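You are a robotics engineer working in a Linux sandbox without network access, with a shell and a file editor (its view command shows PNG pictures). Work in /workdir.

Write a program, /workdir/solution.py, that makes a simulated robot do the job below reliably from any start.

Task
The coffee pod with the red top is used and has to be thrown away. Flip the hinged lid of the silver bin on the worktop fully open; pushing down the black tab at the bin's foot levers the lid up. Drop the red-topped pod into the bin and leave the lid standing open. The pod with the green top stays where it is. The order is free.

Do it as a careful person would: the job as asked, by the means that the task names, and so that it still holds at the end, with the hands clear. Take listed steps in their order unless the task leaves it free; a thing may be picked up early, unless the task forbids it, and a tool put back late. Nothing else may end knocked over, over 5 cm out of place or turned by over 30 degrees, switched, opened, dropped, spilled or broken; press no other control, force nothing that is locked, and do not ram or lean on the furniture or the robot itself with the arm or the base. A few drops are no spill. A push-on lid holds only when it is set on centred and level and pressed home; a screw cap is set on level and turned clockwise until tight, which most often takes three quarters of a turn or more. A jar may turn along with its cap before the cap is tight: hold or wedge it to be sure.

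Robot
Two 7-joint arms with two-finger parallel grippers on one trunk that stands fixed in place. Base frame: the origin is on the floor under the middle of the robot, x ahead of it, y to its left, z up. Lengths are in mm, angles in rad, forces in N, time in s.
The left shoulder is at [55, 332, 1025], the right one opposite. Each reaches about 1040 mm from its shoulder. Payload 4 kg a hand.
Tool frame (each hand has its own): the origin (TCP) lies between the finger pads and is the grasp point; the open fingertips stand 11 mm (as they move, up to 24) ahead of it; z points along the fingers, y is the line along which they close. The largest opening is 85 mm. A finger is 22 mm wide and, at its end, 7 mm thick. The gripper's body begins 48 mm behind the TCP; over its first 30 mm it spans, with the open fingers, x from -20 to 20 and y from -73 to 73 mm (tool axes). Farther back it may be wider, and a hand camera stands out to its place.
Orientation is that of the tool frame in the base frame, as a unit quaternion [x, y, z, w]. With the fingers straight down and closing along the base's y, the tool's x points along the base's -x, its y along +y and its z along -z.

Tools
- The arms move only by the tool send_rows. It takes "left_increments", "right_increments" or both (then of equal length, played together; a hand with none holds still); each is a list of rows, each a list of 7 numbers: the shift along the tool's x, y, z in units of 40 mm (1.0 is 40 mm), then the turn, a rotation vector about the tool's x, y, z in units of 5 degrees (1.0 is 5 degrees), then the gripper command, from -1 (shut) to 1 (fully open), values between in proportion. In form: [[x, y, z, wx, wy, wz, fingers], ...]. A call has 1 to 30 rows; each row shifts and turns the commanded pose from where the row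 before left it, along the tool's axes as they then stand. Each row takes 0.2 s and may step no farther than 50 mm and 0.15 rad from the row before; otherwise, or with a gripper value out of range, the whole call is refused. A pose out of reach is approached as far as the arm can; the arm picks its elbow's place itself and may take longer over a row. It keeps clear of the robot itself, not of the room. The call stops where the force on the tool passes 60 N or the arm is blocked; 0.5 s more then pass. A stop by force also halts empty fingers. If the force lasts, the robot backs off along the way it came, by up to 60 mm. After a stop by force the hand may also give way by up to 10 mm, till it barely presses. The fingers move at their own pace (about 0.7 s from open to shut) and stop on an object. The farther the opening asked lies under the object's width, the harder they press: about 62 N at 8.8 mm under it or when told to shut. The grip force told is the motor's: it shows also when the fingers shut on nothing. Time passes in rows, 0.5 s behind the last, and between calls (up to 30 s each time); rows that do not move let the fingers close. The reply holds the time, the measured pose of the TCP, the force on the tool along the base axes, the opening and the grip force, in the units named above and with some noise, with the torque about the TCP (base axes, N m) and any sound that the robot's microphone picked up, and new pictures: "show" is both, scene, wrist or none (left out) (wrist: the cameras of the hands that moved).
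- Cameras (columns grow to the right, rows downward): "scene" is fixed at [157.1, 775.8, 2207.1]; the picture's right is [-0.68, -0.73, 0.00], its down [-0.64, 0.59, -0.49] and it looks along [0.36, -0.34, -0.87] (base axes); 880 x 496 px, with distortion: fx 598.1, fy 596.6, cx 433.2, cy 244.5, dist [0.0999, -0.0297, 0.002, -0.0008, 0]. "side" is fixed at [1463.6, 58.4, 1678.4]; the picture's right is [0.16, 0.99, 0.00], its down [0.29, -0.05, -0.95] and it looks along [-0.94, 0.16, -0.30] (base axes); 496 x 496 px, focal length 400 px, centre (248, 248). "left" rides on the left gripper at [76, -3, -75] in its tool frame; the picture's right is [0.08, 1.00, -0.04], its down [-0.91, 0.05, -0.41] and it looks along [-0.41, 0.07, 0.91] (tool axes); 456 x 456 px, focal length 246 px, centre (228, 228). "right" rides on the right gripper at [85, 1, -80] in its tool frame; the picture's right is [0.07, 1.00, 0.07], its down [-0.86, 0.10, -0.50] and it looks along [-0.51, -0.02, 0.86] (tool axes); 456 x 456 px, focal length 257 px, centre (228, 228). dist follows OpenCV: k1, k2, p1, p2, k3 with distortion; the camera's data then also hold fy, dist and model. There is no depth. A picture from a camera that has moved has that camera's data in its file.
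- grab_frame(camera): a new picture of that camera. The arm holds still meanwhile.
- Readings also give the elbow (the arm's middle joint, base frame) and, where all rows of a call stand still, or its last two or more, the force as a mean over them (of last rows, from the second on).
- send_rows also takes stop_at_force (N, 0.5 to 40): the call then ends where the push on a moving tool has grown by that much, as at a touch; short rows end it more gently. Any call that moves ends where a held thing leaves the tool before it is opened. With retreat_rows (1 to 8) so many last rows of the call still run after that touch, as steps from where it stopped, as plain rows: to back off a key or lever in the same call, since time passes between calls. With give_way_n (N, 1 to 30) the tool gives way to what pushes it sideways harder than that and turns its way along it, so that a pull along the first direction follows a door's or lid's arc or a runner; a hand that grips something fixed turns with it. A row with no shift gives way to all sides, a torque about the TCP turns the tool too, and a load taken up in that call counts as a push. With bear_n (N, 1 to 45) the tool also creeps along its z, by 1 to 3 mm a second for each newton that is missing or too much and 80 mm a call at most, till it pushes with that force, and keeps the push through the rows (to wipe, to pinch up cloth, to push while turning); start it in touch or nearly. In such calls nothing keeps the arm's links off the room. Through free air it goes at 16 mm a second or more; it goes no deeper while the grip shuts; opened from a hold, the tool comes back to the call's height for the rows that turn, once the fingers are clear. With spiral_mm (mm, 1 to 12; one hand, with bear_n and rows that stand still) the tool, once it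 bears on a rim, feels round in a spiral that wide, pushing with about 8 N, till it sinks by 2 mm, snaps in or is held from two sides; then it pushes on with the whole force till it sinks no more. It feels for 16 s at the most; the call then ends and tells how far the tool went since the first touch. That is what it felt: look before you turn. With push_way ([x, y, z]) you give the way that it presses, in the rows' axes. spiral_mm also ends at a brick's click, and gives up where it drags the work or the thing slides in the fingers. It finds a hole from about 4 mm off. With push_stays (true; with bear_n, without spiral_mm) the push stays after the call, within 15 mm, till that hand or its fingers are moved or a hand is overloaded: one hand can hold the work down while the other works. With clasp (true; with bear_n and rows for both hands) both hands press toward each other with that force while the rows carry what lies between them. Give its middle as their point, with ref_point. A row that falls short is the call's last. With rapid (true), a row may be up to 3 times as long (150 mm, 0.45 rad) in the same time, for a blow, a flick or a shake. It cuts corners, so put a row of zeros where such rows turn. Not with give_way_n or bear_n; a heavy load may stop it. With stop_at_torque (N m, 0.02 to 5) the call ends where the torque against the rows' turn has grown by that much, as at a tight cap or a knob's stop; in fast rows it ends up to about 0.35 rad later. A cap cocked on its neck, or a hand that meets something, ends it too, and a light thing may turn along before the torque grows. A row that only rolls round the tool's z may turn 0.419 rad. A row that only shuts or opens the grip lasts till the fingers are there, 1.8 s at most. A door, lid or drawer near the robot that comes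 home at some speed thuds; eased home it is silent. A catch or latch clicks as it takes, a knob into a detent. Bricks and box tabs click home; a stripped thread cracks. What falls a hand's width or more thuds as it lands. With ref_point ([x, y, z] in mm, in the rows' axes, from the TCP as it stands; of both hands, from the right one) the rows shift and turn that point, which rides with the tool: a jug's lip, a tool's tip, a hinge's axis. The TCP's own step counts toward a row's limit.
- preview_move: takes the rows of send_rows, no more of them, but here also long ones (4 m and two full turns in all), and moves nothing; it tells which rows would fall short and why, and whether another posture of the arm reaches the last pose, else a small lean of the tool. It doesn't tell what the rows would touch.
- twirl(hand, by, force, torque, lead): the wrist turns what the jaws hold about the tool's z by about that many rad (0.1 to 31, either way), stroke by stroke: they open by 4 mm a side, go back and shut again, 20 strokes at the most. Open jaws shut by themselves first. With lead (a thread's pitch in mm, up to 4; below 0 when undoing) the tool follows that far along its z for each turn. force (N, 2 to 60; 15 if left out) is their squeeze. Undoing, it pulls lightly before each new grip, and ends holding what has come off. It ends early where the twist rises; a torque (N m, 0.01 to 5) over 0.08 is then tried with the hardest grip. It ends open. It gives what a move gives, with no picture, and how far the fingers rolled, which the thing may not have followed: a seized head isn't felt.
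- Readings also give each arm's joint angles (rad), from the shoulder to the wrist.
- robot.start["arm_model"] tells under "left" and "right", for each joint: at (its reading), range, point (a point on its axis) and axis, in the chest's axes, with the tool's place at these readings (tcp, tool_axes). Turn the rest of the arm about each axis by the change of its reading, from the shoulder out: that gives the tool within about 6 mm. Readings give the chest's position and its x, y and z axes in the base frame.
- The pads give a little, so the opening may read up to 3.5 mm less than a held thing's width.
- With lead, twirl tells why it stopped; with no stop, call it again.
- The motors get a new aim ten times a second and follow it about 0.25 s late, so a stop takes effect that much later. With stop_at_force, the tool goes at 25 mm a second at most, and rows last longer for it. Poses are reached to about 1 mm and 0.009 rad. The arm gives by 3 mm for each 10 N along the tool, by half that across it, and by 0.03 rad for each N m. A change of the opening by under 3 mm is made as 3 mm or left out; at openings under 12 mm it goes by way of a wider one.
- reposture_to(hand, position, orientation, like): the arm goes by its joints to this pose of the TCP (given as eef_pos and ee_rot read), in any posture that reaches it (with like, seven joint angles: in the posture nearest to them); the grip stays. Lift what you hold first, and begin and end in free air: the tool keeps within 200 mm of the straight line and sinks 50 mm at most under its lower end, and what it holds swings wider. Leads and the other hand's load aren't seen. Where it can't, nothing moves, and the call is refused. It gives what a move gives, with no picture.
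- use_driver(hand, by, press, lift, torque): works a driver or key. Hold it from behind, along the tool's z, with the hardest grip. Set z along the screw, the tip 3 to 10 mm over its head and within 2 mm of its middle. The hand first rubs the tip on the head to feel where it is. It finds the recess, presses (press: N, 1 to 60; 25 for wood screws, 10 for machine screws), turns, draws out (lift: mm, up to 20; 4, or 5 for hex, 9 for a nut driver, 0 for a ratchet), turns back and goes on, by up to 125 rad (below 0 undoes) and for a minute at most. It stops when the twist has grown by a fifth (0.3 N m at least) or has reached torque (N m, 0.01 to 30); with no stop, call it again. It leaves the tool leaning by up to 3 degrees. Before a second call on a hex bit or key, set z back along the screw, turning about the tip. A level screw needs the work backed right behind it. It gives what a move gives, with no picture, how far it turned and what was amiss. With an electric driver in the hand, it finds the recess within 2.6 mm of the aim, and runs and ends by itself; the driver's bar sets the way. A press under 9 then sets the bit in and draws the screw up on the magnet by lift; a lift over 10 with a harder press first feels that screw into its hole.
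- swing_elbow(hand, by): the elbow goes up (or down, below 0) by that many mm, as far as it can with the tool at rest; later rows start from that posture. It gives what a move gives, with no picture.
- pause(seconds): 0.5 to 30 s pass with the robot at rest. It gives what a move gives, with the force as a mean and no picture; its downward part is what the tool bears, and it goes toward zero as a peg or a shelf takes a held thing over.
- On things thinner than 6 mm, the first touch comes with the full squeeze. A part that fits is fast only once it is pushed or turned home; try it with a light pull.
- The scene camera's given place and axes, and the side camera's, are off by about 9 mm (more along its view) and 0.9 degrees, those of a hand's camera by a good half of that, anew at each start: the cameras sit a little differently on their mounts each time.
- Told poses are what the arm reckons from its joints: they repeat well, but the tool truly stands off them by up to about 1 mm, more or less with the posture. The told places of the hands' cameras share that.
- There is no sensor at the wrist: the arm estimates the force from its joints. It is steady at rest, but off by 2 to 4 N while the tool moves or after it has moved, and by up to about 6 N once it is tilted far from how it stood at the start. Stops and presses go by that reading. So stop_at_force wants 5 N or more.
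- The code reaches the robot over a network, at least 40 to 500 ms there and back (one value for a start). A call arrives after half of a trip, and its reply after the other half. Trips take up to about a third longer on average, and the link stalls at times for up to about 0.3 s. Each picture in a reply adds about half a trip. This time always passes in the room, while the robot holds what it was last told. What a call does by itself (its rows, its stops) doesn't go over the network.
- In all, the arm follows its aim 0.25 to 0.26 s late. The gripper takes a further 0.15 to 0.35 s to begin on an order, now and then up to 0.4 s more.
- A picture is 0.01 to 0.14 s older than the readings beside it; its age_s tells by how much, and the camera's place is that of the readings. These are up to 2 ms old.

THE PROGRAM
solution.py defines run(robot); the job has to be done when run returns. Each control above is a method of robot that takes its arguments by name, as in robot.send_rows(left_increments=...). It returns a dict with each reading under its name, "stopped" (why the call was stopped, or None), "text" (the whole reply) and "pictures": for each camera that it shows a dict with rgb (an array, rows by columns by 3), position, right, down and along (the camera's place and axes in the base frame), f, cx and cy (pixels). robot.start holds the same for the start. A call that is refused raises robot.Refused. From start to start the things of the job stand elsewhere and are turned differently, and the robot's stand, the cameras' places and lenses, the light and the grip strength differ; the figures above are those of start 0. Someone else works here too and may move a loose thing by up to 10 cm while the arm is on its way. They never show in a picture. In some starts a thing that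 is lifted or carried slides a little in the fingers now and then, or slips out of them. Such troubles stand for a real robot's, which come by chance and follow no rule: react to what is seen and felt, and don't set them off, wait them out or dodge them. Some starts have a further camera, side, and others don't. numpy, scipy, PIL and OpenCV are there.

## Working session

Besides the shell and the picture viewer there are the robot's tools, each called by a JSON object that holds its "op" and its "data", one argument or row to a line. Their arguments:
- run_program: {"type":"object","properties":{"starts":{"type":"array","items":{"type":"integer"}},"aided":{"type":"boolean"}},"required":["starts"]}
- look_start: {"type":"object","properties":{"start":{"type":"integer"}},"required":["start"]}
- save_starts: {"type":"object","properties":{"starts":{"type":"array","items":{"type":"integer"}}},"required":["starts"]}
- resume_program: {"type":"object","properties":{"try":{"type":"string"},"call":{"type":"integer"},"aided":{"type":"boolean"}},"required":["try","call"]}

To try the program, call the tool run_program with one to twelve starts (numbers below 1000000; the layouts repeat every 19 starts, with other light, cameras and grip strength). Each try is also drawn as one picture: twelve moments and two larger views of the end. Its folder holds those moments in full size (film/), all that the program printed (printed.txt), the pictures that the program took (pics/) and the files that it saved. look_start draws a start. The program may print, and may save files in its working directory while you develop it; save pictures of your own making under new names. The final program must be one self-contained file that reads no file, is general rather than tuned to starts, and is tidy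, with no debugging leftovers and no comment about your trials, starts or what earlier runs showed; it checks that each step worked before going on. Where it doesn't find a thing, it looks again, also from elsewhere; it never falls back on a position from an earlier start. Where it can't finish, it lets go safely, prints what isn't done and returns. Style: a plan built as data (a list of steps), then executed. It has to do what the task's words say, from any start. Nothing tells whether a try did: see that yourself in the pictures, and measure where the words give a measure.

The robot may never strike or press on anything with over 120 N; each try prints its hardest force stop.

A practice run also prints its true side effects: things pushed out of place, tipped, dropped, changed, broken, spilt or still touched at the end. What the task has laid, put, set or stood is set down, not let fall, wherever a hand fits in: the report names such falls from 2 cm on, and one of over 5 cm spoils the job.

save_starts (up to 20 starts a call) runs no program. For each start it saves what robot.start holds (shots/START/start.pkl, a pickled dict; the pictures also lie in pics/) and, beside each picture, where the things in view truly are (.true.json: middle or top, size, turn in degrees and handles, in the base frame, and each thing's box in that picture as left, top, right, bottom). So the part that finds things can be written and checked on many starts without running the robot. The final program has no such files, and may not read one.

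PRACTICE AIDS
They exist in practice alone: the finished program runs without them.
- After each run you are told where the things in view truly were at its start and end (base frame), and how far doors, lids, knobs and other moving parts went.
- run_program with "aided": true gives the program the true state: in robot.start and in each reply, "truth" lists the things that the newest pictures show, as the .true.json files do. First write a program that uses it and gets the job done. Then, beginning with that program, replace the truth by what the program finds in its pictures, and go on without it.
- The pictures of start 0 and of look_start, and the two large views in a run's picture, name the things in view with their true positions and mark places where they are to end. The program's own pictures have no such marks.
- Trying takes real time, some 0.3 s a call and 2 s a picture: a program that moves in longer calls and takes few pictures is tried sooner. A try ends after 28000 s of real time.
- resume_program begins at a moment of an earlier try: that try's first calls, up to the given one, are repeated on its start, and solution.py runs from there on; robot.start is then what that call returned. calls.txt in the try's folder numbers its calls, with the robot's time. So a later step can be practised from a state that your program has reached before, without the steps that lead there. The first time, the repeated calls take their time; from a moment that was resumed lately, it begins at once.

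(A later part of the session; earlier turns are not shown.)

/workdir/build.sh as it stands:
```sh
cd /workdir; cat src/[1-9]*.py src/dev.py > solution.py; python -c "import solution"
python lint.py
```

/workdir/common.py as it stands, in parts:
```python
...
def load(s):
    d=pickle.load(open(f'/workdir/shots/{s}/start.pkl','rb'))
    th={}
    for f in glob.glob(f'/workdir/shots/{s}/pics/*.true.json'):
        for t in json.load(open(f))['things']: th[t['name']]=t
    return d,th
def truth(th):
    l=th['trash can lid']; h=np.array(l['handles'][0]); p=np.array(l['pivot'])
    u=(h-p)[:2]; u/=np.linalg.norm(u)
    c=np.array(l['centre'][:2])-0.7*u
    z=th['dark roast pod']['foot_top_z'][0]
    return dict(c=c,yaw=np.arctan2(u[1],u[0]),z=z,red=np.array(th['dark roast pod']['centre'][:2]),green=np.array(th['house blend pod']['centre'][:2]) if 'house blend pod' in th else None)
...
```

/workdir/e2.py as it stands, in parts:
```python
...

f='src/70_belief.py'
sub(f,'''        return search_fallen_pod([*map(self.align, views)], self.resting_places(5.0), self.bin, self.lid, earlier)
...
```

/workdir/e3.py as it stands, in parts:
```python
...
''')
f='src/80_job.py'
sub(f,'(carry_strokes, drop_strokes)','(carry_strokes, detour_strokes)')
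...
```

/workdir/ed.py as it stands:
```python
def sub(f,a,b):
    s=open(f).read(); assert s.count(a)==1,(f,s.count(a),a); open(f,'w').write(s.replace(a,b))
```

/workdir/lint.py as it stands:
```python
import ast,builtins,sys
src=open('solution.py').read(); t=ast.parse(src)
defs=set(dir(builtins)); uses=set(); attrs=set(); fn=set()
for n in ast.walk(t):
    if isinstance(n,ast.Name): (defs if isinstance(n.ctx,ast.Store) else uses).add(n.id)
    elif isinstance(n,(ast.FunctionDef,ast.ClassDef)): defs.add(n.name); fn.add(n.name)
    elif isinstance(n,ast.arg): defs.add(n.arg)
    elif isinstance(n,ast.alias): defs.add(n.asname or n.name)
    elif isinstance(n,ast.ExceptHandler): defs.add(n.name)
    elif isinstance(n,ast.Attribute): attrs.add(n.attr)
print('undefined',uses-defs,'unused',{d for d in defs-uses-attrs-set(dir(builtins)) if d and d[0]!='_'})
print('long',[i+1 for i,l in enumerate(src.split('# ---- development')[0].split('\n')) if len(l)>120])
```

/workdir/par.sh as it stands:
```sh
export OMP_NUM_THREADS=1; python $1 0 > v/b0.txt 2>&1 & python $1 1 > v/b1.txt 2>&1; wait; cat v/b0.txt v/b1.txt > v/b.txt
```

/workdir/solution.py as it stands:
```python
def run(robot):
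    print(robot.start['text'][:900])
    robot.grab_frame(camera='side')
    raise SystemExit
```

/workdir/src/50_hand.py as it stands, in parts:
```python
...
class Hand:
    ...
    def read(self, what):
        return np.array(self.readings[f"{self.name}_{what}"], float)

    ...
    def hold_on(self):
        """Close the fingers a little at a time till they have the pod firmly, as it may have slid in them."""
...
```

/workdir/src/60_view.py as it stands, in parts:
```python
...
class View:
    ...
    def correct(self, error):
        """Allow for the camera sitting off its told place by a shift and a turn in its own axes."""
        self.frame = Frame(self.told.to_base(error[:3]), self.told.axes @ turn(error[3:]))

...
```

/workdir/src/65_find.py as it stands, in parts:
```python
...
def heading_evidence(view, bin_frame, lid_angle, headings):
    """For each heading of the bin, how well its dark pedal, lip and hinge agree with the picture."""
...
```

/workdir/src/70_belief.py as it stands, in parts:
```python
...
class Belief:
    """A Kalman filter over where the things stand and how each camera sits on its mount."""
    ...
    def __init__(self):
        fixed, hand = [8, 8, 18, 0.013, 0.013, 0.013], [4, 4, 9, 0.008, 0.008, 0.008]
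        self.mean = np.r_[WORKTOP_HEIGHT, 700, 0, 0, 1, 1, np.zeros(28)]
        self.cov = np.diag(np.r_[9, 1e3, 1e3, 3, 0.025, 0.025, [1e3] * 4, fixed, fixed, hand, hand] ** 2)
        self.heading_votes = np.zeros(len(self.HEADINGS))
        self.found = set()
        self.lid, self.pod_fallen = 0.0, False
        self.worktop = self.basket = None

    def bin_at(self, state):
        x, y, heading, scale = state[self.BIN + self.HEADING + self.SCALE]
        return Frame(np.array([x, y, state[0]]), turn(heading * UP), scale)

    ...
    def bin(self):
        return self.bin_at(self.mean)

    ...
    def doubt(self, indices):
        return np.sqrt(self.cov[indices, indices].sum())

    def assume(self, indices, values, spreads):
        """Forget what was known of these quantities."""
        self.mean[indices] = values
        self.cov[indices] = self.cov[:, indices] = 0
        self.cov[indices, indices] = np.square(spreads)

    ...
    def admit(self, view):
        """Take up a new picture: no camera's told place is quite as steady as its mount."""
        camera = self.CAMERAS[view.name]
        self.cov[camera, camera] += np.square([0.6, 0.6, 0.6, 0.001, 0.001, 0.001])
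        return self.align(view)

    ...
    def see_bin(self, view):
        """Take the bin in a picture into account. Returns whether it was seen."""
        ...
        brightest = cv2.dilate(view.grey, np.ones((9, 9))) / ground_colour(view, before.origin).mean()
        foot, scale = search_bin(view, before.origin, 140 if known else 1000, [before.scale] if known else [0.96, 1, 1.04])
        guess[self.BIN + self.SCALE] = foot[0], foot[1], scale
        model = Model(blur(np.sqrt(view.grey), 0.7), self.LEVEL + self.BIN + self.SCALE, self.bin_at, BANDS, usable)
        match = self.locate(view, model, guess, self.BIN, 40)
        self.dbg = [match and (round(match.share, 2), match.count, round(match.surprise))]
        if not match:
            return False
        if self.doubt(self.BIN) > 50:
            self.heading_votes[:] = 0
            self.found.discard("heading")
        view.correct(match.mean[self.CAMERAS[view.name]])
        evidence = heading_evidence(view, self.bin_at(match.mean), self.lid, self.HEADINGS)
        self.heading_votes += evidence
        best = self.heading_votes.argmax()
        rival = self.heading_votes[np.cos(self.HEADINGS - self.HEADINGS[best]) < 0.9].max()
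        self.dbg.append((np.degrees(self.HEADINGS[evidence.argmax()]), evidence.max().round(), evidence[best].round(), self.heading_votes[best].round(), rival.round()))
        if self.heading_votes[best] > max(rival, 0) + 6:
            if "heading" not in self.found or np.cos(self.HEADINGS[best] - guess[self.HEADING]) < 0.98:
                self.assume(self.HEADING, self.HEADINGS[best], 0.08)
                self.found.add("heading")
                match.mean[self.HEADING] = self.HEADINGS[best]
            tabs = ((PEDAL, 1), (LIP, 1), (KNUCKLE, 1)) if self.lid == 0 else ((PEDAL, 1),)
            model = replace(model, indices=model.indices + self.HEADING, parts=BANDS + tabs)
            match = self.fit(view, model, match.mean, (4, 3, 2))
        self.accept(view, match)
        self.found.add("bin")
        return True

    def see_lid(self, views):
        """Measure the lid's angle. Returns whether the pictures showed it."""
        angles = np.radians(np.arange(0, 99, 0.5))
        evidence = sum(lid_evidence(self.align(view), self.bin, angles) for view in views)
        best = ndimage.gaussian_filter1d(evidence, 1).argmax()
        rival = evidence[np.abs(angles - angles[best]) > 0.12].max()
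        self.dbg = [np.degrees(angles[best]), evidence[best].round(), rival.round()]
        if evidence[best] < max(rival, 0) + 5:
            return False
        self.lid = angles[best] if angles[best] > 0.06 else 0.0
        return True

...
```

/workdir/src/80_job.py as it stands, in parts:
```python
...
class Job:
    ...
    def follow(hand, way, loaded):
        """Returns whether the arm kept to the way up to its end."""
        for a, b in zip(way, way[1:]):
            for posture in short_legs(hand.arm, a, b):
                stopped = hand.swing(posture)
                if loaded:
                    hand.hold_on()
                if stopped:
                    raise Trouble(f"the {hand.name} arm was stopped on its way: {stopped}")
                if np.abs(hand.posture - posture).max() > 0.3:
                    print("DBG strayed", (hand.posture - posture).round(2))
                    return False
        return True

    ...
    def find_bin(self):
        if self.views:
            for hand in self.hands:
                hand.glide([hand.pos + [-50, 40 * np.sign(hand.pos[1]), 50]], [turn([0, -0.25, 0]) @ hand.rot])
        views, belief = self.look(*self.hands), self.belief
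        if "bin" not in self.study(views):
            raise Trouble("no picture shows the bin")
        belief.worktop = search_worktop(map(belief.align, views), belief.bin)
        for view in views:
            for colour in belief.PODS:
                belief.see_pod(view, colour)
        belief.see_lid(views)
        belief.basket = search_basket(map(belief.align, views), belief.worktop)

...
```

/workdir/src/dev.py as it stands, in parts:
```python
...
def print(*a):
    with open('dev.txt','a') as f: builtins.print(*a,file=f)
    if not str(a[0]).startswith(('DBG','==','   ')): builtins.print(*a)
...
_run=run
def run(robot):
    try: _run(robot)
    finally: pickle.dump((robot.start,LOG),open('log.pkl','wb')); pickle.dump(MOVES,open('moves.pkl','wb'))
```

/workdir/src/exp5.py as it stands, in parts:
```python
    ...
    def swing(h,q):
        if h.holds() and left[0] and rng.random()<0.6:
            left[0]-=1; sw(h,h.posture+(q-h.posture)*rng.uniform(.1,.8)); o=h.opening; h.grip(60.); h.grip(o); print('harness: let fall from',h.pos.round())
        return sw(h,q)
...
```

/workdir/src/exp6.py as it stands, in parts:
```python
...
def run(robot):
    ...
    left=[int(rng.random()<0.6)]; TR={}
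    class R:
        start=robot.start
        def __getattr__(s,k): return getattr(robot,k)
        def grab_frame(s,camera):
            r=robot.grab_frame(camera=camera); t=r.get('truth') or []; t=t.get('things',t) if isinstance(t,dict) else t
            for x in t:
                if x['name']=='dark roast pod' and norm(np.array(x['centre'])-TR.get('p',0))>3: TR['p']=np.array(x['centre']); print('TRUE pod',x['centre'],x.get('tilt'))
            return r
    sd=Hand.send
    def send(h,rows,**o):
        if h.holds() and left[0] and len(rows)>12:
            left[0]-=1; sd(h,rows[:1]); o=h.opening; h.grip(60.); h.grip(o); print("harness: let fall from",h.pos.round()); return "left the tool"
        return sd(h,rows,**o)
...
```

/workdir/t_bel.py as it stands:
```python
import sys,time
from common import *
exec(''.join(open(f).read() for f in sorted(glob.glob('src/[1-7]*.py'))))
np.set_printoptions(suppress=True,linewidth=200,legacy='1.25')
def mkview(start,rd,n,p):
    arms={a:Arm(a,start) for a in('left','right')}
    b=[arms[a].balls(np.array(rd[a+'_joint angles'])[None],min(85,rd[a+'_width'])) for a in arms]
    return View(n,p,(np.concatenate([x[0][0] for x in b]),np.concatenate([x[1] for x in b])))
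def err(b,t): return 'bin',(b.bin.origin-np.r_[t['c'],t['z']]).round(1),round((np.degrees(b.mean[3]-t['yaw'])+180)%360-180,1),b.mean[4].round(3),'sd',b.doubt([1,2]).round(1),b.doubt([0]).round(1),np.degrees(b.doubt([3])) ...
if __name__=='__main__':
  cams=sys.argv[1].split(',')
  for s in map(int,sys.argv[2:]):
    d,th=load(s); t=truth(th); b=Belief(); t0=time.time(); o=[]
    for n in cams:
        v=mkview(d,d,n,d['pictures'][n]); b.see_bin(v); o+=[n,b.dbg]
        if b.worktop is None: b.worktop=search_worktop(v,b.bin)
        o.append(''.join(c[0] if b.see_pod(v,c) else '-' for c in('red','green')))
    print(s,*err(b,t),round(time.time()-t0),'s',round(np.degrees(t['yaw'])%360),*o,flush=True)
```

```bash
cd /workdir && python - <<'E'
from ed import sub
sub('src/70_belief.py','''        self.heading_votes = np.zeros(len(self.HEADINGS))
''','''        self.heading_votes = {}     # by the place that they were seen from
''')
s=open('src/70_belief.py').read()
a=s.index('        if self.doubt(self.BIN) > 50:'); b=s.index('            tabs = ((PEDAL')
s=s[:a]+'''        if self.doubt(self.BIN) > 50:       # it has been moved, and may have been turned
            self.heading_votes = {place: votes / 4 for place, votes in self.heading_votes.items()}
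            self.assume(self.HEADING, self.mean[self.HEADING], 0.08)
        if self.lid == 0 or "heading" not in self.found:
            view.correct(match.mean[self.CAMERAS[view.name]])
            self.vote_on_heading(view, self.bin_at(match.mean))
        if "heading" in self.found:
            match.mean[self.HEADING] = self.mean[self.HEADING]
'''+s[b:]
s=s.replace('''    def see_lid(self, views):''','''    def vote_on_heading(self, view, bin_frame):
        """Settle roughly which way the pedal points, once the pictures agree on it."""
        place = tuple(np.round(view.told.origin / 60))
        self.heading_votes[place] = heading_evidence(view, bin_frame, self.lid, self.HEADINGS)
        votes = sum(self.heading_votes.values())
        best = self.HEADINGS[votes.argmax()]
        self.dbg.append((np.degrees(self.HEADINGS[self.heading_votes[place].argmax()]), self.heading_votes[place].max().round(), np.degrees(best), votes.max().round(), votes[np.cos(self.HEADINGS - best) < 0.9].max().round()))
        if votes.max() > votes[np.cos(self.HEADINGS - best) < 0.9].max(initial=0) + 6:
            if "heading" not in self.found or np.cos(best - self.mean[self.HEADING]) < np.cos(0.08):
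                self.assume(self.HEADING, best, 0.08)
                self.found.add("heading")

    def see_lid(self, views):''')
s=s.replace("max(rival, 0) + 5:","max(rival, 0) + 10:")
open('src/70_belief.py','w').write(s)
sub('src/80_job.py','''        belief.see_lid(views)
        belief.basket''','''        if belief.see_lid(views) and belief.lid < LID_STANDS:
            belief.lid = 0.0
        belief.basket''')
sub('src/80_job.py','''                stopped = hand.swing(posture)
                if loaded:
                    hand.hold_on()
                if stopped:
                    raise''','''                before = hand.posture
                stopped = hand.swing(posture)
                if loaded:
                    hand.hold_on()
                if stopped:
                    hand.swing(before)
                    raise''')
sub('src/dev.py','''    try: _run(robot)
''','''    class R:
        start=robot.start; Refused=robot.Refused
        def __getattr__(s,k):
            def call(**a):
                r=getattr(robot,k)(**a)
                for l in r['text'].split('\\n'):
                    if ':' not in l and l.strip() and k!='grab_frame' or 'sound' in l or 'heard' in l: print('NOTE',r.get('t'),k,l[:150])
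                return r
            return call
    try: _run(R())
''')
E
cat > t_rep.py <<'E'
from t_bel import *
T={k:truth(load(k)[1]) for k in range(19)}
D=[d for d in sorted(glob.glob('runs/01[34578]*'))][int(sys.argv[1])::2] if len(sys.argv)==2 else sys.argv[2:]
for d in D:
    s=int(d.split('start')[1]); st,L=pickle.load(open(d+'/log.pkl','rb')); b=Belief(); o=[]; t=T[s%19]
    for e in L:
        if e['lid']: break
        for n,p in e['pics']:
            if n=='side' and s%2: continue
            if b.see_bin(b.admit(mkview(st,e['rd'],n,p))): x=b.dbg[1]
        w=lambda a:round((a-np.degrees(t['yaw'])+180)%360-180,1)
        o.append(f"{w(np.degrees(b.mean[3]))}/{w(x[2])}({x[3]-x[4]:.0f})")
    print(d[5:],*o[:6],(b.bin.origin[:2]-t['c']).round(1),flush=True)
E
sh par.sh t_rep.py; cat v/b.txt
```

```text
013_start190 0.4/0.1(88) 0.3/0.1(143) 0.1/0.1(117) [-2.4  0.8]
013_start192 -0.6/-2.6(97) -0.5/-2.6(159) -0.4/-0.1(142) [ 1.8 -0.8]
013_start194 0.2/-0.3(91) 0.0/-0.3(140) 0.1/-0.3(203) 0.1/-0.3(207) -0.0/-0.3(178) [-1.  -0.2]
013_start196 0.8/1.2(138) 0.4/1.2(194) 0.3/1.2(229) 0.2/1.2(240) [1.1 0.1]
013_start198 1.0/1.4(48) 0.7/1.4(95) 0.6/1.4(139) [-2.   1.4]
013_start200 -0.0/0.7(67) 0.2/0.7(112) 0.2/-1.8(131) [1.3 2. ]
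014_start202 -0.1/1.3(119) -0.1/1.3(191) -0.2/1.3(242) -0.2/1.3(246) [-1.1 -0.2]
014_start204 0.3/0.2(65) 0.2/0.2(117) 0.1/0.2(115) [6.8 3.4]
014_start208 -0.6/1.1(80) 0.2/1.1(124) 0.1/1.1(199) 0.3/1.1(217) [-2.2 -3.2]
015_start17 -0.7/-1.3(49) -0.7/1.2(97) -0.5/1.2(155) [ 2.  -1.7]
015_start195 0.2/-0.9(55) 0.1/-0.9(91) 0.3/-0.9(113) [ 0.9 -0.6]
015_start216 0.3/0.4(89) 0.1/0.4(141) 0.1/0.4(174) 0.2/0.4(175) [-0.2 -1. ]
015_start228 0.4/-2.4(100) 0.1/0.1(160) 0.2/-2.4(163) [ 0.9 -0.7]
015_start239 -0.5/-1.9(62) 0.0/0.6(103) -0.0/-1.9(73) [ 7.2 -8.7]
017_start230 -0.0/-0.1(46) -0.1/-0.1(89) 0.0/-0.1(134) 0.0/-0.1(114) [-1.2 -2.2]
017_start232 1.3/2.2(76) 0.2/2.2(140) 0.2/-0.3(192) 0.2/-0.3(191) 0.3/-0.3(157) [-1.8 -0.1]
017_start241 0.2/1.1(92) 0.1/1.1(134) 0.0/1.1(176) [-0.5  0.9]
017_start243 -0.2/-1.5(15) -0.2/-1.5(59) -0.1/-1.5(107) -0.1/-1.5(148) [-1.1 -5.8]
017_start246 -0.3/1.1(74) -0.0/-1.4(122) 0.0/1.1(135) 0.1/1.1(225) [-1.   2.7]
018_start250 0.0/-0.4(85) -0.2/-0.4(134) -0.2/-0.4(171) -0.2/-0.4(212) -0.1/-0.4(265) -0.1/-0.4(265) [-0.5 -0.5]
018_start255 0.1/1.4(62) -0.0/1.4(96) -0.0/1.4(97) [ 0.8 -3.5]
018_start263 121.1/178.6(1) -0.1/1.1(53) -0.1/1.1(98) 0.1/-1.4(136) [ 0.5 -0.8]
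013_start191 -0.0/3.0(46) -0.0/0.5(96) 0.1/0.5(98) 0.2/0.5(151) [7.6 0.4]
013_start193 -0.4/-0.4(43) -0.2/-0.4(97) -0.3/-0.4(127) [ 0.2 -1.9]
013_start195 0.2/-0.9(55) 0.1/-0.9(89) 0.1/-0.9(86) [-1.2  4.6]
013_start197 0.6/0.4(36) 0.4/0.4(109) 0.4/0.4(158) 0.4/0.4(142) [-0.7  2.2]
013_start199 0.5/-1.3(22) 0.1/-1.3(72) 0.1/-1.3(122) [-0.1 -0.8]
013_start207 0.0/-1.3(111) -0.0/-1.3(157) -0.1/-1.3(186) -0.1/1.2(196) [0.7 1.8]
014_start203 -0.4/1.1(51) -0.0/1.1(96) -0.1/1.1(146) [-0.  -2.5]
014_start206 0.5/1.1(101) 0.4/1.1(173) 0.2/1.1(208) [1.5 0. ]
014_start217 -0.0/1.4(44) -0.1/1.4(92) -0.1/1.4(130) [ 3.6 -3.8]
015_start194 0.2/-0.3(91) -0.0/-0.3(149) -0.1/-0.3(202) -0.1/-0.3(202) -0.0/-0.3(193) [-2.   0.9]
015_start209 -0.6/0.1(57) -0.4/0.1(127) -0.3/0.1(147) [-0.6 -1.4]
015_start220 -0.3/-1.9(91) -0.4/-1.9(123) -0.4/-1.9(109) [-4.9 12.2]
015_start235 0.4/0.4(40) -0.1/0.4(93) -0.1/-2.1(80) [-1.6  1.5]
017_start229 -0.5/-2.0(86) -0.5/-2.0(154) -0.4/-2.0(188) -0.4/-2.0(204) [-2.2 -5. ]
017_start231 -0.4/-0.4(46) 0.2/-0.4(99) 0.2/-0.4(147) 0.2/-0.4(186) 0.0/-0.4(174) [ 2.1 -4. ]
017_start240 0.2/-1.2(135) -0.0/1.3(181) -0.1/1.3(233) -0.1/-1.2(236) [ 0.2 -0.5]
017_start242 0.7/0.2(17) 0.0/0.2(67) -0.0/0.2(87) [0.  1.7]
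017_start244 0.2/-1.4(44) 0.1/-1.4(101) -0.0/-1.4(166) [1.3 2.3]
018_start248 0.2/0.5(137) 0.1/0.5(192) 0.1/0.5(232) [-0.3  1.8]
018_start253 -0.3/1.2(8) -0.4/1.2(53) -0.5/1.2(100) -0.5/-1.3(145) [-0.6 -1.1]
018_start259 -0.2/-1.2(111) -0.3/1.3(154) -0.1/1.3(223) -0.2/1.3(256) -0.2/1.3(281) -0.2/1.3(323) [ 0.5 -1.1]
```

```bash
cd /workdir && grep "== press_pedal" runs/015_start220/dev.txt runs/015_start239/dev.txt | cut -c1-140; sh build.sh
```

```text
runs/015_start220/dev.txt:== press_pedal t=54.0 cpu=2.1 bin [ 799.7 -586.6  913.4] 64.1 0.993 sd 2.6 lid 68.0 red [ 517.9 -616.8] ['bin', 'g
runs/015_start239/dev.txt:== press_pedal t=52.6 cpu=2.1 bin [ 799.3 -586.6  914.8] 64.1 0.993 sd 2.5 lid 68.0 red [ 517.5 -614.5] ['bin', 'g
undefined set() unused set()
long [1223, 1251, 1687]
```

{"op": "run_program", "data": {
  "starts": [250,259,1041,1092,304,307,309,311,315,306,308,314]
}}

```text
start 250: the program ran to its end; ended at 235 s after 108 calls; force stops 0; side effects: none; picture: runs/026_start250/film.png
truly, at the start (base frame, mm): trash can lid middle [730.0, 80.0, 1283.0], turned to -0.0 degrees (shut 0.0, open 94.0); dark roast pod middle [846.0, -138.0, 942.0], turned 144.0 degrees; house blend pod middle [551.0, 201.0, 942.0], turned -38.0 degrees; trash can pedal middle [761.0, 226.0, 959.0], turned to -0.0 degrees (shut 0.0, open 6.0)
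truly, at the end (base frame, mm): trash can lid middle [703.0, -72.0, 1394.0], turned to 94.0 degrees (shut 0.0, open 94.0)
truly, parts that move: trash can lid turns from 0 (shut) to 94 (open) degrees: -0 at the start, -0 to 94 on the way, 94 at the end; trash can pedal turns from 0 (shut) to 6 (open) degrees: -0 at the start, -0 to 6.5 on the way, -0 at the end; peninsula top drawer slides from 0 (shut) to 410 (open) mm: 0 at the start, 0 to 0 on the way, 0 at the end
NOTE 67.6 send_rows heard: click
NOTE 203.2 send_rows heard: thud

start 259: the program ran to its end; ended at 184 s after 91 calls; force stops 0; side effects: none; picture: runs/026_start259/film.png
truly, at the start (base frame, mm): trash can lid middle [726.0, 252.0, 1287.0], turned to -0.0 degrees (shut 0.0, open 94.0); dark roast pod middle [868.0, 85.0, 946.0], turned 92.0 degrees; house blend pod middle [473.0, 280.0, 946.0], turned -40.0 degrees; trash can pedal middle [590.0, 312.0, 963.0], turned to -0.0 degrees (shut 0.0, open 6.0); trash can middle [727.0, 252.0, 1097.0], turned -114.0 degrees
truly, at the end (base frame, mm): trash can lid middle [862.0, 192.0, 1398.0], turned to 94.0 degrees (shut 0.0, open 94.0)
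truly, parts that move: trash can lid turns from 0 (shut) to 94 (open) degrees: -0 at the start, -0 to 94 on the way, 94 at the end; trash can pedal turns from 0 (shut) to 6 (open) degrees: -0 at the start, -0 to 6.5 on the way, -0 at the end; peninsula top drawer slides from 0 (shut) to 410 (open) mm: 0 at the start, 0 to 0 on the way, 0 at the end
NOTE 63.4 send_rows heard: click
NOTE 154.6 send_rows heard: thud

start 1041: the program ran to its end; ended at 175 s after 89 calls; force stops 0; side effects: none; picture: runs/026_start1041/film.png
truly, at the start (base frame, mm): trash can lid middle [699.0, 85.0, 1269.0], turned to -0.0 degrees (shut 0.0, open 94.0); dark roast pod middle [905.0, -167.0, 927.0], turned -127.0 degrees; house blend pod middle [485.0, 256.0, 927.0], turned -46.0 degrees; trash can pedal middle [579.0, -4.0, 945.0], turned to -0.0 degrees (shut 0.0, open 6.0); trash can middle [699.0, 86.0, 1078.0], turned -53.0 degrees
truly, at the end (base frame, mm): trash can lid middle [818.0, 174.0, 1380.0], turned to 94.0 degrees (shut 0.0, open 94.0); dark roast pod middle [616.0, 115.0, 949.0], turned -97.0 degrees
truly, parts that move: trash can lid turns from 0 (shut) to 94 (open) degrees: -0 at the start, -0 to 94 on the way, 94 at the end; trash can pedal turns from 0 (shut) to 6 (open) degrees: -0 at the start, -0 to 6.5 on the way, -0 at the end; peninsula top drawer slides from 0 (shut) to 410 (open) mm: 0 at the start, 0 to 0 on the way, 0 at the end; filter tap lever turns from 0 (shut) to 60 (open) degrees: 0 at the start, 0 to 0 on the way, 0 at the end
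NOTE 46.7 send_rows heard: click
NOTE 150.2 send_rows heard: thud

start 1092: the program ran to its end; ended at 199 s after 109 calls; force stops 0; side effects: none; picture: runs/026_start1092/film.png
truly, at the start (base frame, mm): trash can lid middle [539.0, -462.0, 1269.0], turned to -0.0 degrees (shut 0.0, open 94.0); dark roast pod middle [440.0, -843.0, 927.0], turned -12.0 degrees; trash can middle [540.0, -463.0, 1078.0], turned -136.0 degrees; trash can pedal middle [436.0, -355.0, 945.0], turned to -0.0 degrees (shut 0.0, open 6.0)
truly, at the end (base frame, mm): trash can lid middle [642.0, -569.0, 1380.0], turned to 94.0 degrees (shut 0.0, open 94.0); trash can pedal middle [436.0, -355.0, 945.0], turned to -0.0 degrees (shut 0.0, open 6.0)
truly, parts that move: trash can lid turns from 0 (shut) to 94 (open) degrees: -0 at the start, -0 to 94 on the way, 94 at the end; trash can pedal turns from 0 (shut) to 6 (open) degrees: -0 at the start, -0 to 6.5 on the way, -0 at the end; peninsula top drawer slides from 0 (shut) to 410 (open) mm: 0 at the start, 0 to 0 on the way, 0 at the end; filter tap lever turns from 0 (shut) to 60 (open) degrees: 0 at the start, 0 to 0 on the way, 0 at the end
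NOTE 42.3 send_rows heard: click
pick_up_pod: the pod is not in the fingers
drop_pod: the pod is not in the fingers
NOTE 185.8 send_rows heard: thud

start 304: the program ran to its end; ended at 146 s after 68 calls; force stops 0; side effects: none; picture: runs/026_start304/film.png
truly, at the start (base frame, mm): trash can lid middle [536.0, 584.0, 1275.0], turned to -0.0 degrees (shut 0.0, open 94.0); dark roast pod middle [589.0, 360.0, 934.0], turned 114.0 degrees; trash can middle [535.0, 583.0, 1085.0], turned 177.0 degrees; house blend pod middle [493.0, 785.0, 934.0], turned -84.0 degrees; trash can pedal middle [543.0, 733.0, 951.0], turned to -0.0 degrees (shut 0.0, open 6.0)
truly, at the end (base frame, mm): trash can lid middle [529.0, 435.0, 1386.0], turned to 94.0 degrees (shut 0.0, open 94.0); trash can middle [536.0, 583.0, 1085.0], turned 177.0 degrees; house blend pod middle [493.0, 785.0, 934.0], turned -84.0 degrees
truly, parts that move: trash can lid turns from 0 (shut) to 94 (open) degrees: -0 at the start, -0 to 94 on the way, 94 at the end; trash can pedal turns from 0 (shut) to 6 (open) degrees: -0 at the start, -0 to 6.5 on the way, -0 at the end; filter tap lever turns from 0 (shut) to 60 (open) degrees: 0 at the start, 0 to 0 on the way, 0 at the end
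NOTE 45.6 send_rows heard: click
NOTE 127.9 send_rows heard: thud

start 307: the program ran to its end; ended at 204 s after 109 calls; force stops 0; side effects: none; picture: runs/026_start307/film.png
truly, at the start (base frame, mm): trash can lid middle [730.0, 80.0, 1283.0], turned to -0.0 degrees (shut 0.0, open 94.0); dark roast pod middle [846.0, -138.0, 942.0], turned 144.0 degrees; house blend pod middle [551.0, 201.0, 942.0], turned -38.0 degrees; trash can pedal middle [761.0, 226.0, 959.0], turned to -0.0 degrees (shut 0.0, open 6.0)
truly, at the end (base frame, mm): trash can lid middle [701.0, -70.0, 1394.0], turned to 94.0 degrees (shut 0.0, open 94.0)
truly, parts that move: trash can lid turns from 0 (shut) to 94 (open) degrees: -0 at the start, -0 to 94 on the way, 94 at the end; trash can pedal turns from 0 (shut) to 6 (open) degrees: -0 at the start, -0 to 6.5 on the way, -0 at the end; peninsula top drawer slides from 0 (shut) to 410 (open) mm: 0 at the start, 0 to 0 on the way, 0 at the end
NOTE 67.6 send_rows heard: click
NOTE 183.0 send_rows heard: thud

start 309: the program ran to its end; ended at 177 s after 83 calls; force stops 0; side effects: none; picture: runs/026_start309/film.png
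truly, at the start (base frame, mm): trash can lid middle [749.0, -88.0, 1273.0], turned to -0.0 degrees (shut 0.0, open 94.0); dark roast pod middle [744.0, -412.0, 931.0], turned -178.0 degrees; house blend pod middle [483.0, 83.0, 931.0], turned -52.0 degrees
truly, at the end (base frame, mm): trash can lid middle [733.0, -236.0, 1384.0], turned to 94.0 degrees (shut 0.0, open 94.0)
truly, parts that move: trash can lid turns from 0 (shut) to 94 (open) degrees: -0 at the start, -0 to 94 on the way, 94 at the end; trash can pedal turns from 0 (shut) to 6 (open) degrees: -0 at the start, -0 to 6.5 on the way, -0 at the end; peninsula top drawer slides from 0 (shut) to 410 (open) mm: 0 at the start, 0 to 0 on the way, 0 at the end
NOTE 53.0 send_rows heard: click
NOTE 156.0 send_rows heard: thud

start 311: the program ran to its end; ended at 229 s after 93 calls; force stops 0; side effects: none; picture: runs/026_start311/film.png
truly, at the start (base frame, mm): trash can lid middle [751.0, 15.0, 1269.0], turned to -0.0 degrees (shut 0.0, open 94.0); dark roast pod middle [870.0, -242.0, 927.0], turned 71.0 degrees; house blend pod middle [519.0, 150.0, 927.0], turned -51.0 degrees
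truly, at the end (base frame, mm): trash can lid middle [629.0, -70.0, 1379.0], turned to 94.0 degrees (shut 0.0, open 94.0)
truly, parts that move: trash can lid turns from 0 (shut) to 94 (open) degrees: -0 at the start, -0 to 94 on the way, 94 at the end; trash can pedal turns from 0 (shut) to 6 (open) degrees: -0 at the start, -0 to 6.5 on the way, -0 at the end; peninsula top drawer slides from 0 (shut) to 410 (open) mm: 0 at the start, 0 to 0 on the way, 0 at the end
share_out_work: no hand reaches the pedal
NOTE 88.5 send_rows heard: click
NOTE 195.7 send_rows heard: thud

start 315: the program ran to its end; ended at 172 s after 84 calls; force stops 0; side effects: none; picture: runs/026_start315/film.png
truly, at the start (base frame, mm): trash can lid middle [801.0, -586.0, 1276.0], turned to -0.0 degrees (shut 0.0, open 94.0); dark roast pod middle [518.0, -616.0, 934.0], turned 44.0 degrees; house blend pod middle [525.0, -175.0, 934.0], turned -85.0 degrees
truly, at the end (base frame, mm): trash can lid middle [737.0, -720.0, 1387.0], turned to 94.0 degrees (shut 0.0, open 94.0); trash can top [801.0, -587.0, 937.0], turned 154.0 degrees
truly, parts that move: trash can lid turns from 0 (shut) to 94 (open) degrees: -0 at the start, -0 to 94 on the way, 94 at the end; trash can pedal turns from 0 (shut) to 6 (open) degrees: -0 at the start, -0 to 6.5 on the way, -0 at the end; peninsula top drawer slides from 0 (shut) to 410 (open) mm: 0 at the start, 0 to 0 on the way, 0 at the end
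NOTE 84.8 send_rows heard: click
NOTE 155.2 send_rows heard: thud

start 306: the program ran to its end; ended at 338 s after 172 calls; force stops 0; side effects: none; picture: runs/026_start306/film.png
truly, at the start (base frame, mm): trash can lid middle [489.0, 517.0, 1272.0], turned to -0.0 degrees (shut 0.0, open 94.0); dark roast pod middle [703.0, 286.0, 931.0], turned -108.0 degrees; house blend pod middle [436.0, 771.0, 931.0], turned -85.0 degrees; trash can middle [489.0, 518.0, 1082.0], turned 18.0 degrees
truly, at the end (base frame, mm): trash can lid middle [444.0, 659.0, 1383.0], turned to 94.0 degrees (shut 0.0, open 94.0); trash can middle [489.0, 518.0, 1082.0], turned 18.0 degrees
truly, parts that move: trash can lid turns from 0 (shut) to 94 (open) degrees: -0 at the start, -0 to 94 on the way, 94 at the end; trash can pedal turns from 0 (shut) to 6 (open) degrees: -0 at the start, -0 to 6.5 on the way, -0 at the end; filter tap lever turns from 0 (shut) to 60 (open) degrees: 0 at the start, 0 to 0 on the way, 0 at the end; peninsula top drawer slides from 0 (shut) to 410 (open) mm: 0 at the start, 0 to 0 on the way, 0 at the end; kitchen faucet lever turns from 0 (shut) to 60 (open) degrees: 0 at the start, 0 to 0 on the way, 0 at the end
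NOTE 50.1 send_rows heard: click
NOTE 143.6 send_rows heard: thud
drop_pod: the pod is not in the fingers
NOTE 214.8 send_rows heard: thud
drop_pod: the pod is not in the fingers
NOTE 325.1 send_rows heard: thud

start 308: the program ran to its end; ended at 151 s after 85 calls; force stops 0; side effects: none; picture: runs/026_start308/film.png
truly, at the start (base frame, mm): trash can lid middle [721.0, 66.0, 1284.0], turned to -0.0 degrees (shut 0.0, open 94.0); dark roast pod middle [909.0, -216.0, 943.0], turned 18.0 degrees; house blend pod middle [474.0, 165.0, 943.0], turned -49.0 degrees; trash can pedal middle [675.0, 207.0, 960.0], turned to -0.0 degrees (shut 0.0, open 6.0)
truly, at the end (base frame, mm): trash can lid middle [766.0, -76.0, 1395.0], turned to 94.0 degrees (shut 0.0, open 94.0)
truly, parts that move: trash can lid turns from 0 (shut) to 94 (open) degrees: -0 at the start, -0 to 94 on the way, 94 at the end; trash can pedal turns from 0 (shut) to 6 (open) degrees: -0 at the start, -0 to 6.5 on the way, -0 at the end; peninsula top drawer slides from 0 (shut) to 410 (open) mm: 0 at the start, 0 to 0 on the way, 0 at the end; filter tap lever turns from 0 (shut) to 60 (open) degrees: 0 at the start, 0 to 0 on the way, 0 at the end
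NOTE 40.3 send_rows heard: click
NOTE 132.9 send_rows heard: thud

start 314: the program ran to its end; ended at 186 s after 87 calls; force stops 0; side effects: none; picture: runs/026_start314/film.png
truly, at the start (base frame, mm): trash can lid middle [708.0, 117.0, 1272.0], turned to -0.0 degrees (shut 0.0, open 94.0); dark roast pod middle [910.0, -140.0, 931.0], turned 70.0 degrees; house blend pod middle [467.0, 248.0, 931.0], turned -45.0 degrees; trash can middle [707.0, 118.0, 1082.0], turned 37.0 degrees
truly, at the end (base frame, mm): trash can lid middle [618.0, 236.0, 1383.0], turned to 94.0 degrees (shut 0.0, open 94.0)
truly, parts that move: trash can lid turns from 0 (shut) to 94 (open) degrees: -0 at the start, -0 to 94 on the way, 94 at the end; trash can pedal turns from 0 (shut) to 6 (open) degrees: -0 at the start, -0 to 6.5 on the way, -0 at the end; peninsula top drawer slides from 0 (shut) to 410 (open) mm: 0 at the start, 0 to 0 on the way, 0 at the end
NOTE 58.9 send_rows heard: click
NOTE 167.2 send_rows heard: thud
```

```bash
cd /workdir && cat > summ.py <<'E'
import sys,re,glob
for d in sorted(glob.glob(f'runs/{sys.argv[1]}*')):
    t=open(d+'/dev.txt').read()
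    pos=[(m[1],[round(float(x)) for x in m[2].split()[:2]]) for m in re.finditer(r'== (\w+) t=\S+ cpu=\S+ bin \[(.*?)\]',t)]
    ch=[(b[0],b[1]) for a,b in zip([(0,[0,0])]+pos,pos) if max(abs(a[1][0]-b[1][0]),abs(a[1][1]-b[1][1]))>2]
    print(d[5:],ch,pos[-1][1]); print('    ',' | '.join(re.sub(r'\s+',' ',l[4:]) for l in t.split('\n') if re.match('DBG (pedal|lid|inbin|drop|replan|strayed|refused)',l)))
E
python summ.py 026; sed "s/\['bin', 'green', 'heading', 'red'\]/ALL/" runs/026_start250/dev.txt | cut -c1-200 | tail -42
```

```text
026_start1041 [('find_bin', [695, 87]), ('inspect_bin', [698, 83])] [699, 85]
     pedal [ 0.2 0.5 -1.2] [-3.3 1.6 13.4] | lid None None [ 0.4 0.2 -0.1] [ 0.6 0.7 -0.7] | drop 45.5 60.4 | inbin True [0.86 0.63]
026_start1092 [('find_bin', [544, -464]), ('inspect_bin', [541, -463])] [540, -462]
     pedal [ 1. -0.7 3. ] [0.6 3.1 8. ] | lid None None [ 0.5 0.8 -0.5] [-2.8 1.6 -2.1] | drop 58.4 28.9 | inbin True [0.98 0.68]
026_start250 [('find_bin', [727, 83]), ('inspect_bin', [730, 79])] [730, 80]
     pedal [0.7 1.2 3.8] [-5.6 0.5 15.3] | lid None None [0.4 0.3 0. ] [ 7.1 -0.9 3.7] | refused it found no way there; nothing moved [ 0.19 0.44 0.11 0.72 -0.88 0.36 1.05] [ 0.59 0.45 0.2 0.67 -1.31 -0.15 1.38] | strayed [ 0.21 0.03 0.54 0.01 0.16 0.14 -0.5 ] | replan [ 0.69 -0.43 0.93 -0.03 -1.1 -1. 0.51] | refused it found no way there; nothing moved [ 0.8 0.48 0.74 0.68 -1.15 -0.01 0.88] [ 0.87 0.58 0.19 0.66 -1.68 -0.58 1.4 ] | drop 44.9 30.1 | inbin True [1.51 0.63]
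026_start259 [('find_bin', [730, 249]), ('inspect_bin', [727, 251])] [726, 250]
     pedal [ 0.9 0. -0.6] [-3.3 -1. 12.4] | lid None None [ 0.4 -0.2 0.8] [-1.1 1. 1.5] | drop 44.1 39.6 | inbin True [0.88 0.68]
026_start304 [('find_bin', [534, 584])] [535, 584]
     pedal [ 0.2 -1.4 -0.2] [-2.4 -1.9 12.7] | lid None None [-0.8 1. -0.2] [ 0.3 -1.9 -1.4] | drop 45.5 54.1 | inbin True [1.58 0.68]
026_start306 [('find_bin', [491, 512]), ('press_pedal', [490, 516])] [489, 519]
     pedal [ 0.1 0.5 -0.4] [-0.9 -3.6 11.1] | lid None None [ 0. -0.2 -0.2] [-0.2 -1.6 -1.9] | inbin False [0.06 0.68] | inbin False [0.09 0.68] | drop 45.2 25.7 | inbin True [1.01 0.68]
026_start307 [('find_bin', [733, 80])] [728, 78]
     pedal [-0.9 4.3 -1. ] [-1.6 9.2 16.4] | lid None None [ 0.8 -0.1 -0.3] [ 0. -0.4 0.1] | drop 46.4 40.2 | inbin False [0.13 0.27] | inbin False [0.15 0.29]
026_start308 [('find_bin', [721, 63])] [721, 66]
     pedal [-0.1 -0.6 -2.3] [-2.7 -1.1 7.2] | lid None None [0.3 0.2 0.5] [ 0.5 -1.5 0. ] | drop 45.2 46.3 | inbin False [0.13 0.31] | inbin True [1.35 0.39]
026_start309 [('find_bin', [746, -93]), ('inspect_bin', [748, -89])] [749, -89]
     pedal [ 0.1 -0.4 1.5] [-0.6 -1.1 11.1] | lid None None [0.1 0.4 0.4] [-0.2 4.4 -4.8] | drop 44.5 25.4 | inbin True [1.13 0.44]
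026_start311 [('find_bin', [749, 18])] [750, 14]
     pedal [-0.6 -0.8 -3.3] [-3.2 2.2 11.5] | lid None None [ 0.1 -1.4 0.6] [2.4 1.2 2.8] | refused it found no way there; nothing moved [ 0.54 0.53 0.11 0.54 -1.2 -0.12 1.23] [ 0.87 0.61 -0.11 0.61 -1.72 -0.98 1.59] | drop 46.4 18.6 | inbin True [1.49 0.37]
026_start314 [('find_bin', [708, 119])] [707, 117]
     pedal [-0.2 -0. 1.1] [-3.2 3. 9. ] | lid None None [-0.2 0.9 0.4] [ 1.8 0.8 -1.8] | drop 46.4 29.3 | inbin False [0.17 0.46] | inbin True [0.65 0.49]
026_start315 [('find_bin', [802, -578]), ('inspect_bin', [801, -588])] [800, -587]
     pedal [-0.5 -0.2 0.7] [-4.3 2.1 12.4] | lid None None [ 0.3 -0.4 -0.3] [0.8 0.4 0.7] | drop 45.6 45.3 | inbin True [1.13 0.4 ]
DBG pedal [0.7 1.2 3.8] [-5.6  0.5 15.3]
   lid True [69.0, 138.0, 105.0]
== press_pedal t=72.4 cpu=4.8 bin [729.7  80.3 920.7] 77.7 1.0 sd 2.6 lid 68.0 red [ 845.9 -138.1] ALL [296. 205. 316. 225.] [('right', 17), ('left', 74), None] 
   travel left [ 720.  101. 1454.] 82 t=94.8 cpu=0.2 
   study ['scene', 'side'] {'bin'}
DBG lid None None [0.4 0.3 0. ] [ 7.1 -0.9  3.7]
== push_lid t=102.2 cpu=2.2 bin [729.7  80.4 920.7] 77.7 1.0 sd 2.6 lid 94.0 red [ 845.8 -138. ] ALL [296. 205. 316. 225.] [('right', 17), ('left', 82), None] 
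== let_go t=106.7 cpu=0.0 bin [729.7  80.4 920.7] 77.7 1.0 sd 2.6 lid 94.0 red [ 845.8 -138. ] ALL [296. 205. 316. 225.] [('right', 17), ('left', 82), None] 
   study ['scene', 'side', 'left', 'right'] {'bin'}
   lid True [95.0, 157.0, 82.0]
== check_lid t=106.7 cpu=1.2 bin [729.7  80.4 920.7] 77.7 1.0 sd 2.6 lid 95.0 red [ 845.8 -138. ] ALL [296. 205. 316. 225.] [('right', 17), ('left', 82), None] 
   study ['scene', 'side'] {'red', 'bin', 'green'}
== find_pod t=106.7 cpu=0.9 bin [729.7  80.4 920.7] 77.7 1.0 sd 2.6 lid 95.0 red [ 839.5 -131.5] ALL [296. 205. 316. 225.] [('right', 17), ('left', 82), None] 
== choose_grasp t=106.7 cpu=72.5 bin [729.7  80.4 920.7] 77.7 1.0 sd 2.6 lid 95.0 red [ 839.5 -131.5] ALL [296. 205. 316. 225.] [('right', 17), ('left', 82), ('right', 47)] 
   travel left [ 194.  583. 1170.] 169 t=149.8 cpu=0.2 
   travel right [ 802. -154. 1017.] 47 t=167.1 cpu=0.2 
   study ['scene', 'side', 'right'] {'bin'}
DBG grip 38.4 44.6 18.2
DBG grip 33.4 44.9 29.8
== pick_up_pod t=179.2 cpu=1.9 bin [729.8  79.7 920.3] 77.8 1.002 sd 2.5 lid 95.0 red [ 840.3 -132.1] ALL [296. 205. 316. 225.] [('right', 17), ('left', 82), ('right', 47)] 
DBG refused it found no way there; nothing moved [ 0.19  0.44  0.11  0.72 -0.88  0.36  1.05] [ 0.59  0.45  0.2   0.67 -1.31 -0.15  1.38]
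DBG strayed [ 0.21  0.03  0.54  0.01  0.16  0.14 -0.5 ]
DBG replan [ 0.69 -0.43  0.93 -0.03 -1.1  -1.    0.51]
DBG refused it found no way there; nothing moved [ 0.8   0.48  0.74  0.68 -1.15 -0.01  0.88] [ 0.87  0.58  0.19  0.66 -1.68 -0.58  1.4 ]
   travel right [ 689.   81. 1328.] 29 t=197.2 cpu=0.2 
DBG carried 2 [-0.01  0.01 -0.03 -0.01  0.02 -0.01  0.  ] [-0.3  1.  -0.7]
   study ['scene', 'side'] {'bin'}
   lid True [94.5, 163.0, 80.0]
DBG drop 44.9 30.1
NOTE 203.2 send_rows heard: thud
DBG heard True
== drop_pod t=205.6 cpu=1.6 bin [729.8  79.7 920.3] 77.7 1.002 sd 2.5 lid 94.5 red [ 840.3 -132. ] ALL [296. 205. 316. 225.] [('right', 17), ('left', 82), ('right', 47)] 
   travel right [ 374. -454. 1210.] 175 t=215.4 cpu=0.3 
   travel left [ 592.  132. 1339.] 35 t=223.2 cpu=0.8 
   study ['scene', 'side', 'left'] {'bin'}
DBG inbin True [1.51 0.63]
== check_pod t=223.2 cpu=2.0 bin [729.8  79.7 920.3] 77.7 1.002 sd 2.5 lid 94.5 red [ 840.3 -132. ] ALL [296. 205. 316. 225.] [('right', 17), ('left', 82), ('right', 47)] 
   travel left [ 244.  621. 1230.] 175 t=233.1 cpu=0.1 
== clear_hands t=233.1 cpu=0.5 bin [729.8  79.7 920.3] 77.7 1.002 sd 2.5 lid 94.5 red [ 840.3 -132. ] ALL [296. 205. 316. 225.] [('right', 17), ('left', 82), ('right', 47)] 
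   study ['scene', 'side', 'left', 'right'] {'bin'}
   lid True [94.5, 170.0, 84.0]
== check_lid t=233.1 cpu=1.0 bin [729.8  79.7 920.3] 77.7 1.002 sd 2.5 lid 94.5 red [ 840.3 -132. ] ALL [296. 205. 316. 225.] [('right', 17), ('left', 82), ('right', 47)] 
```

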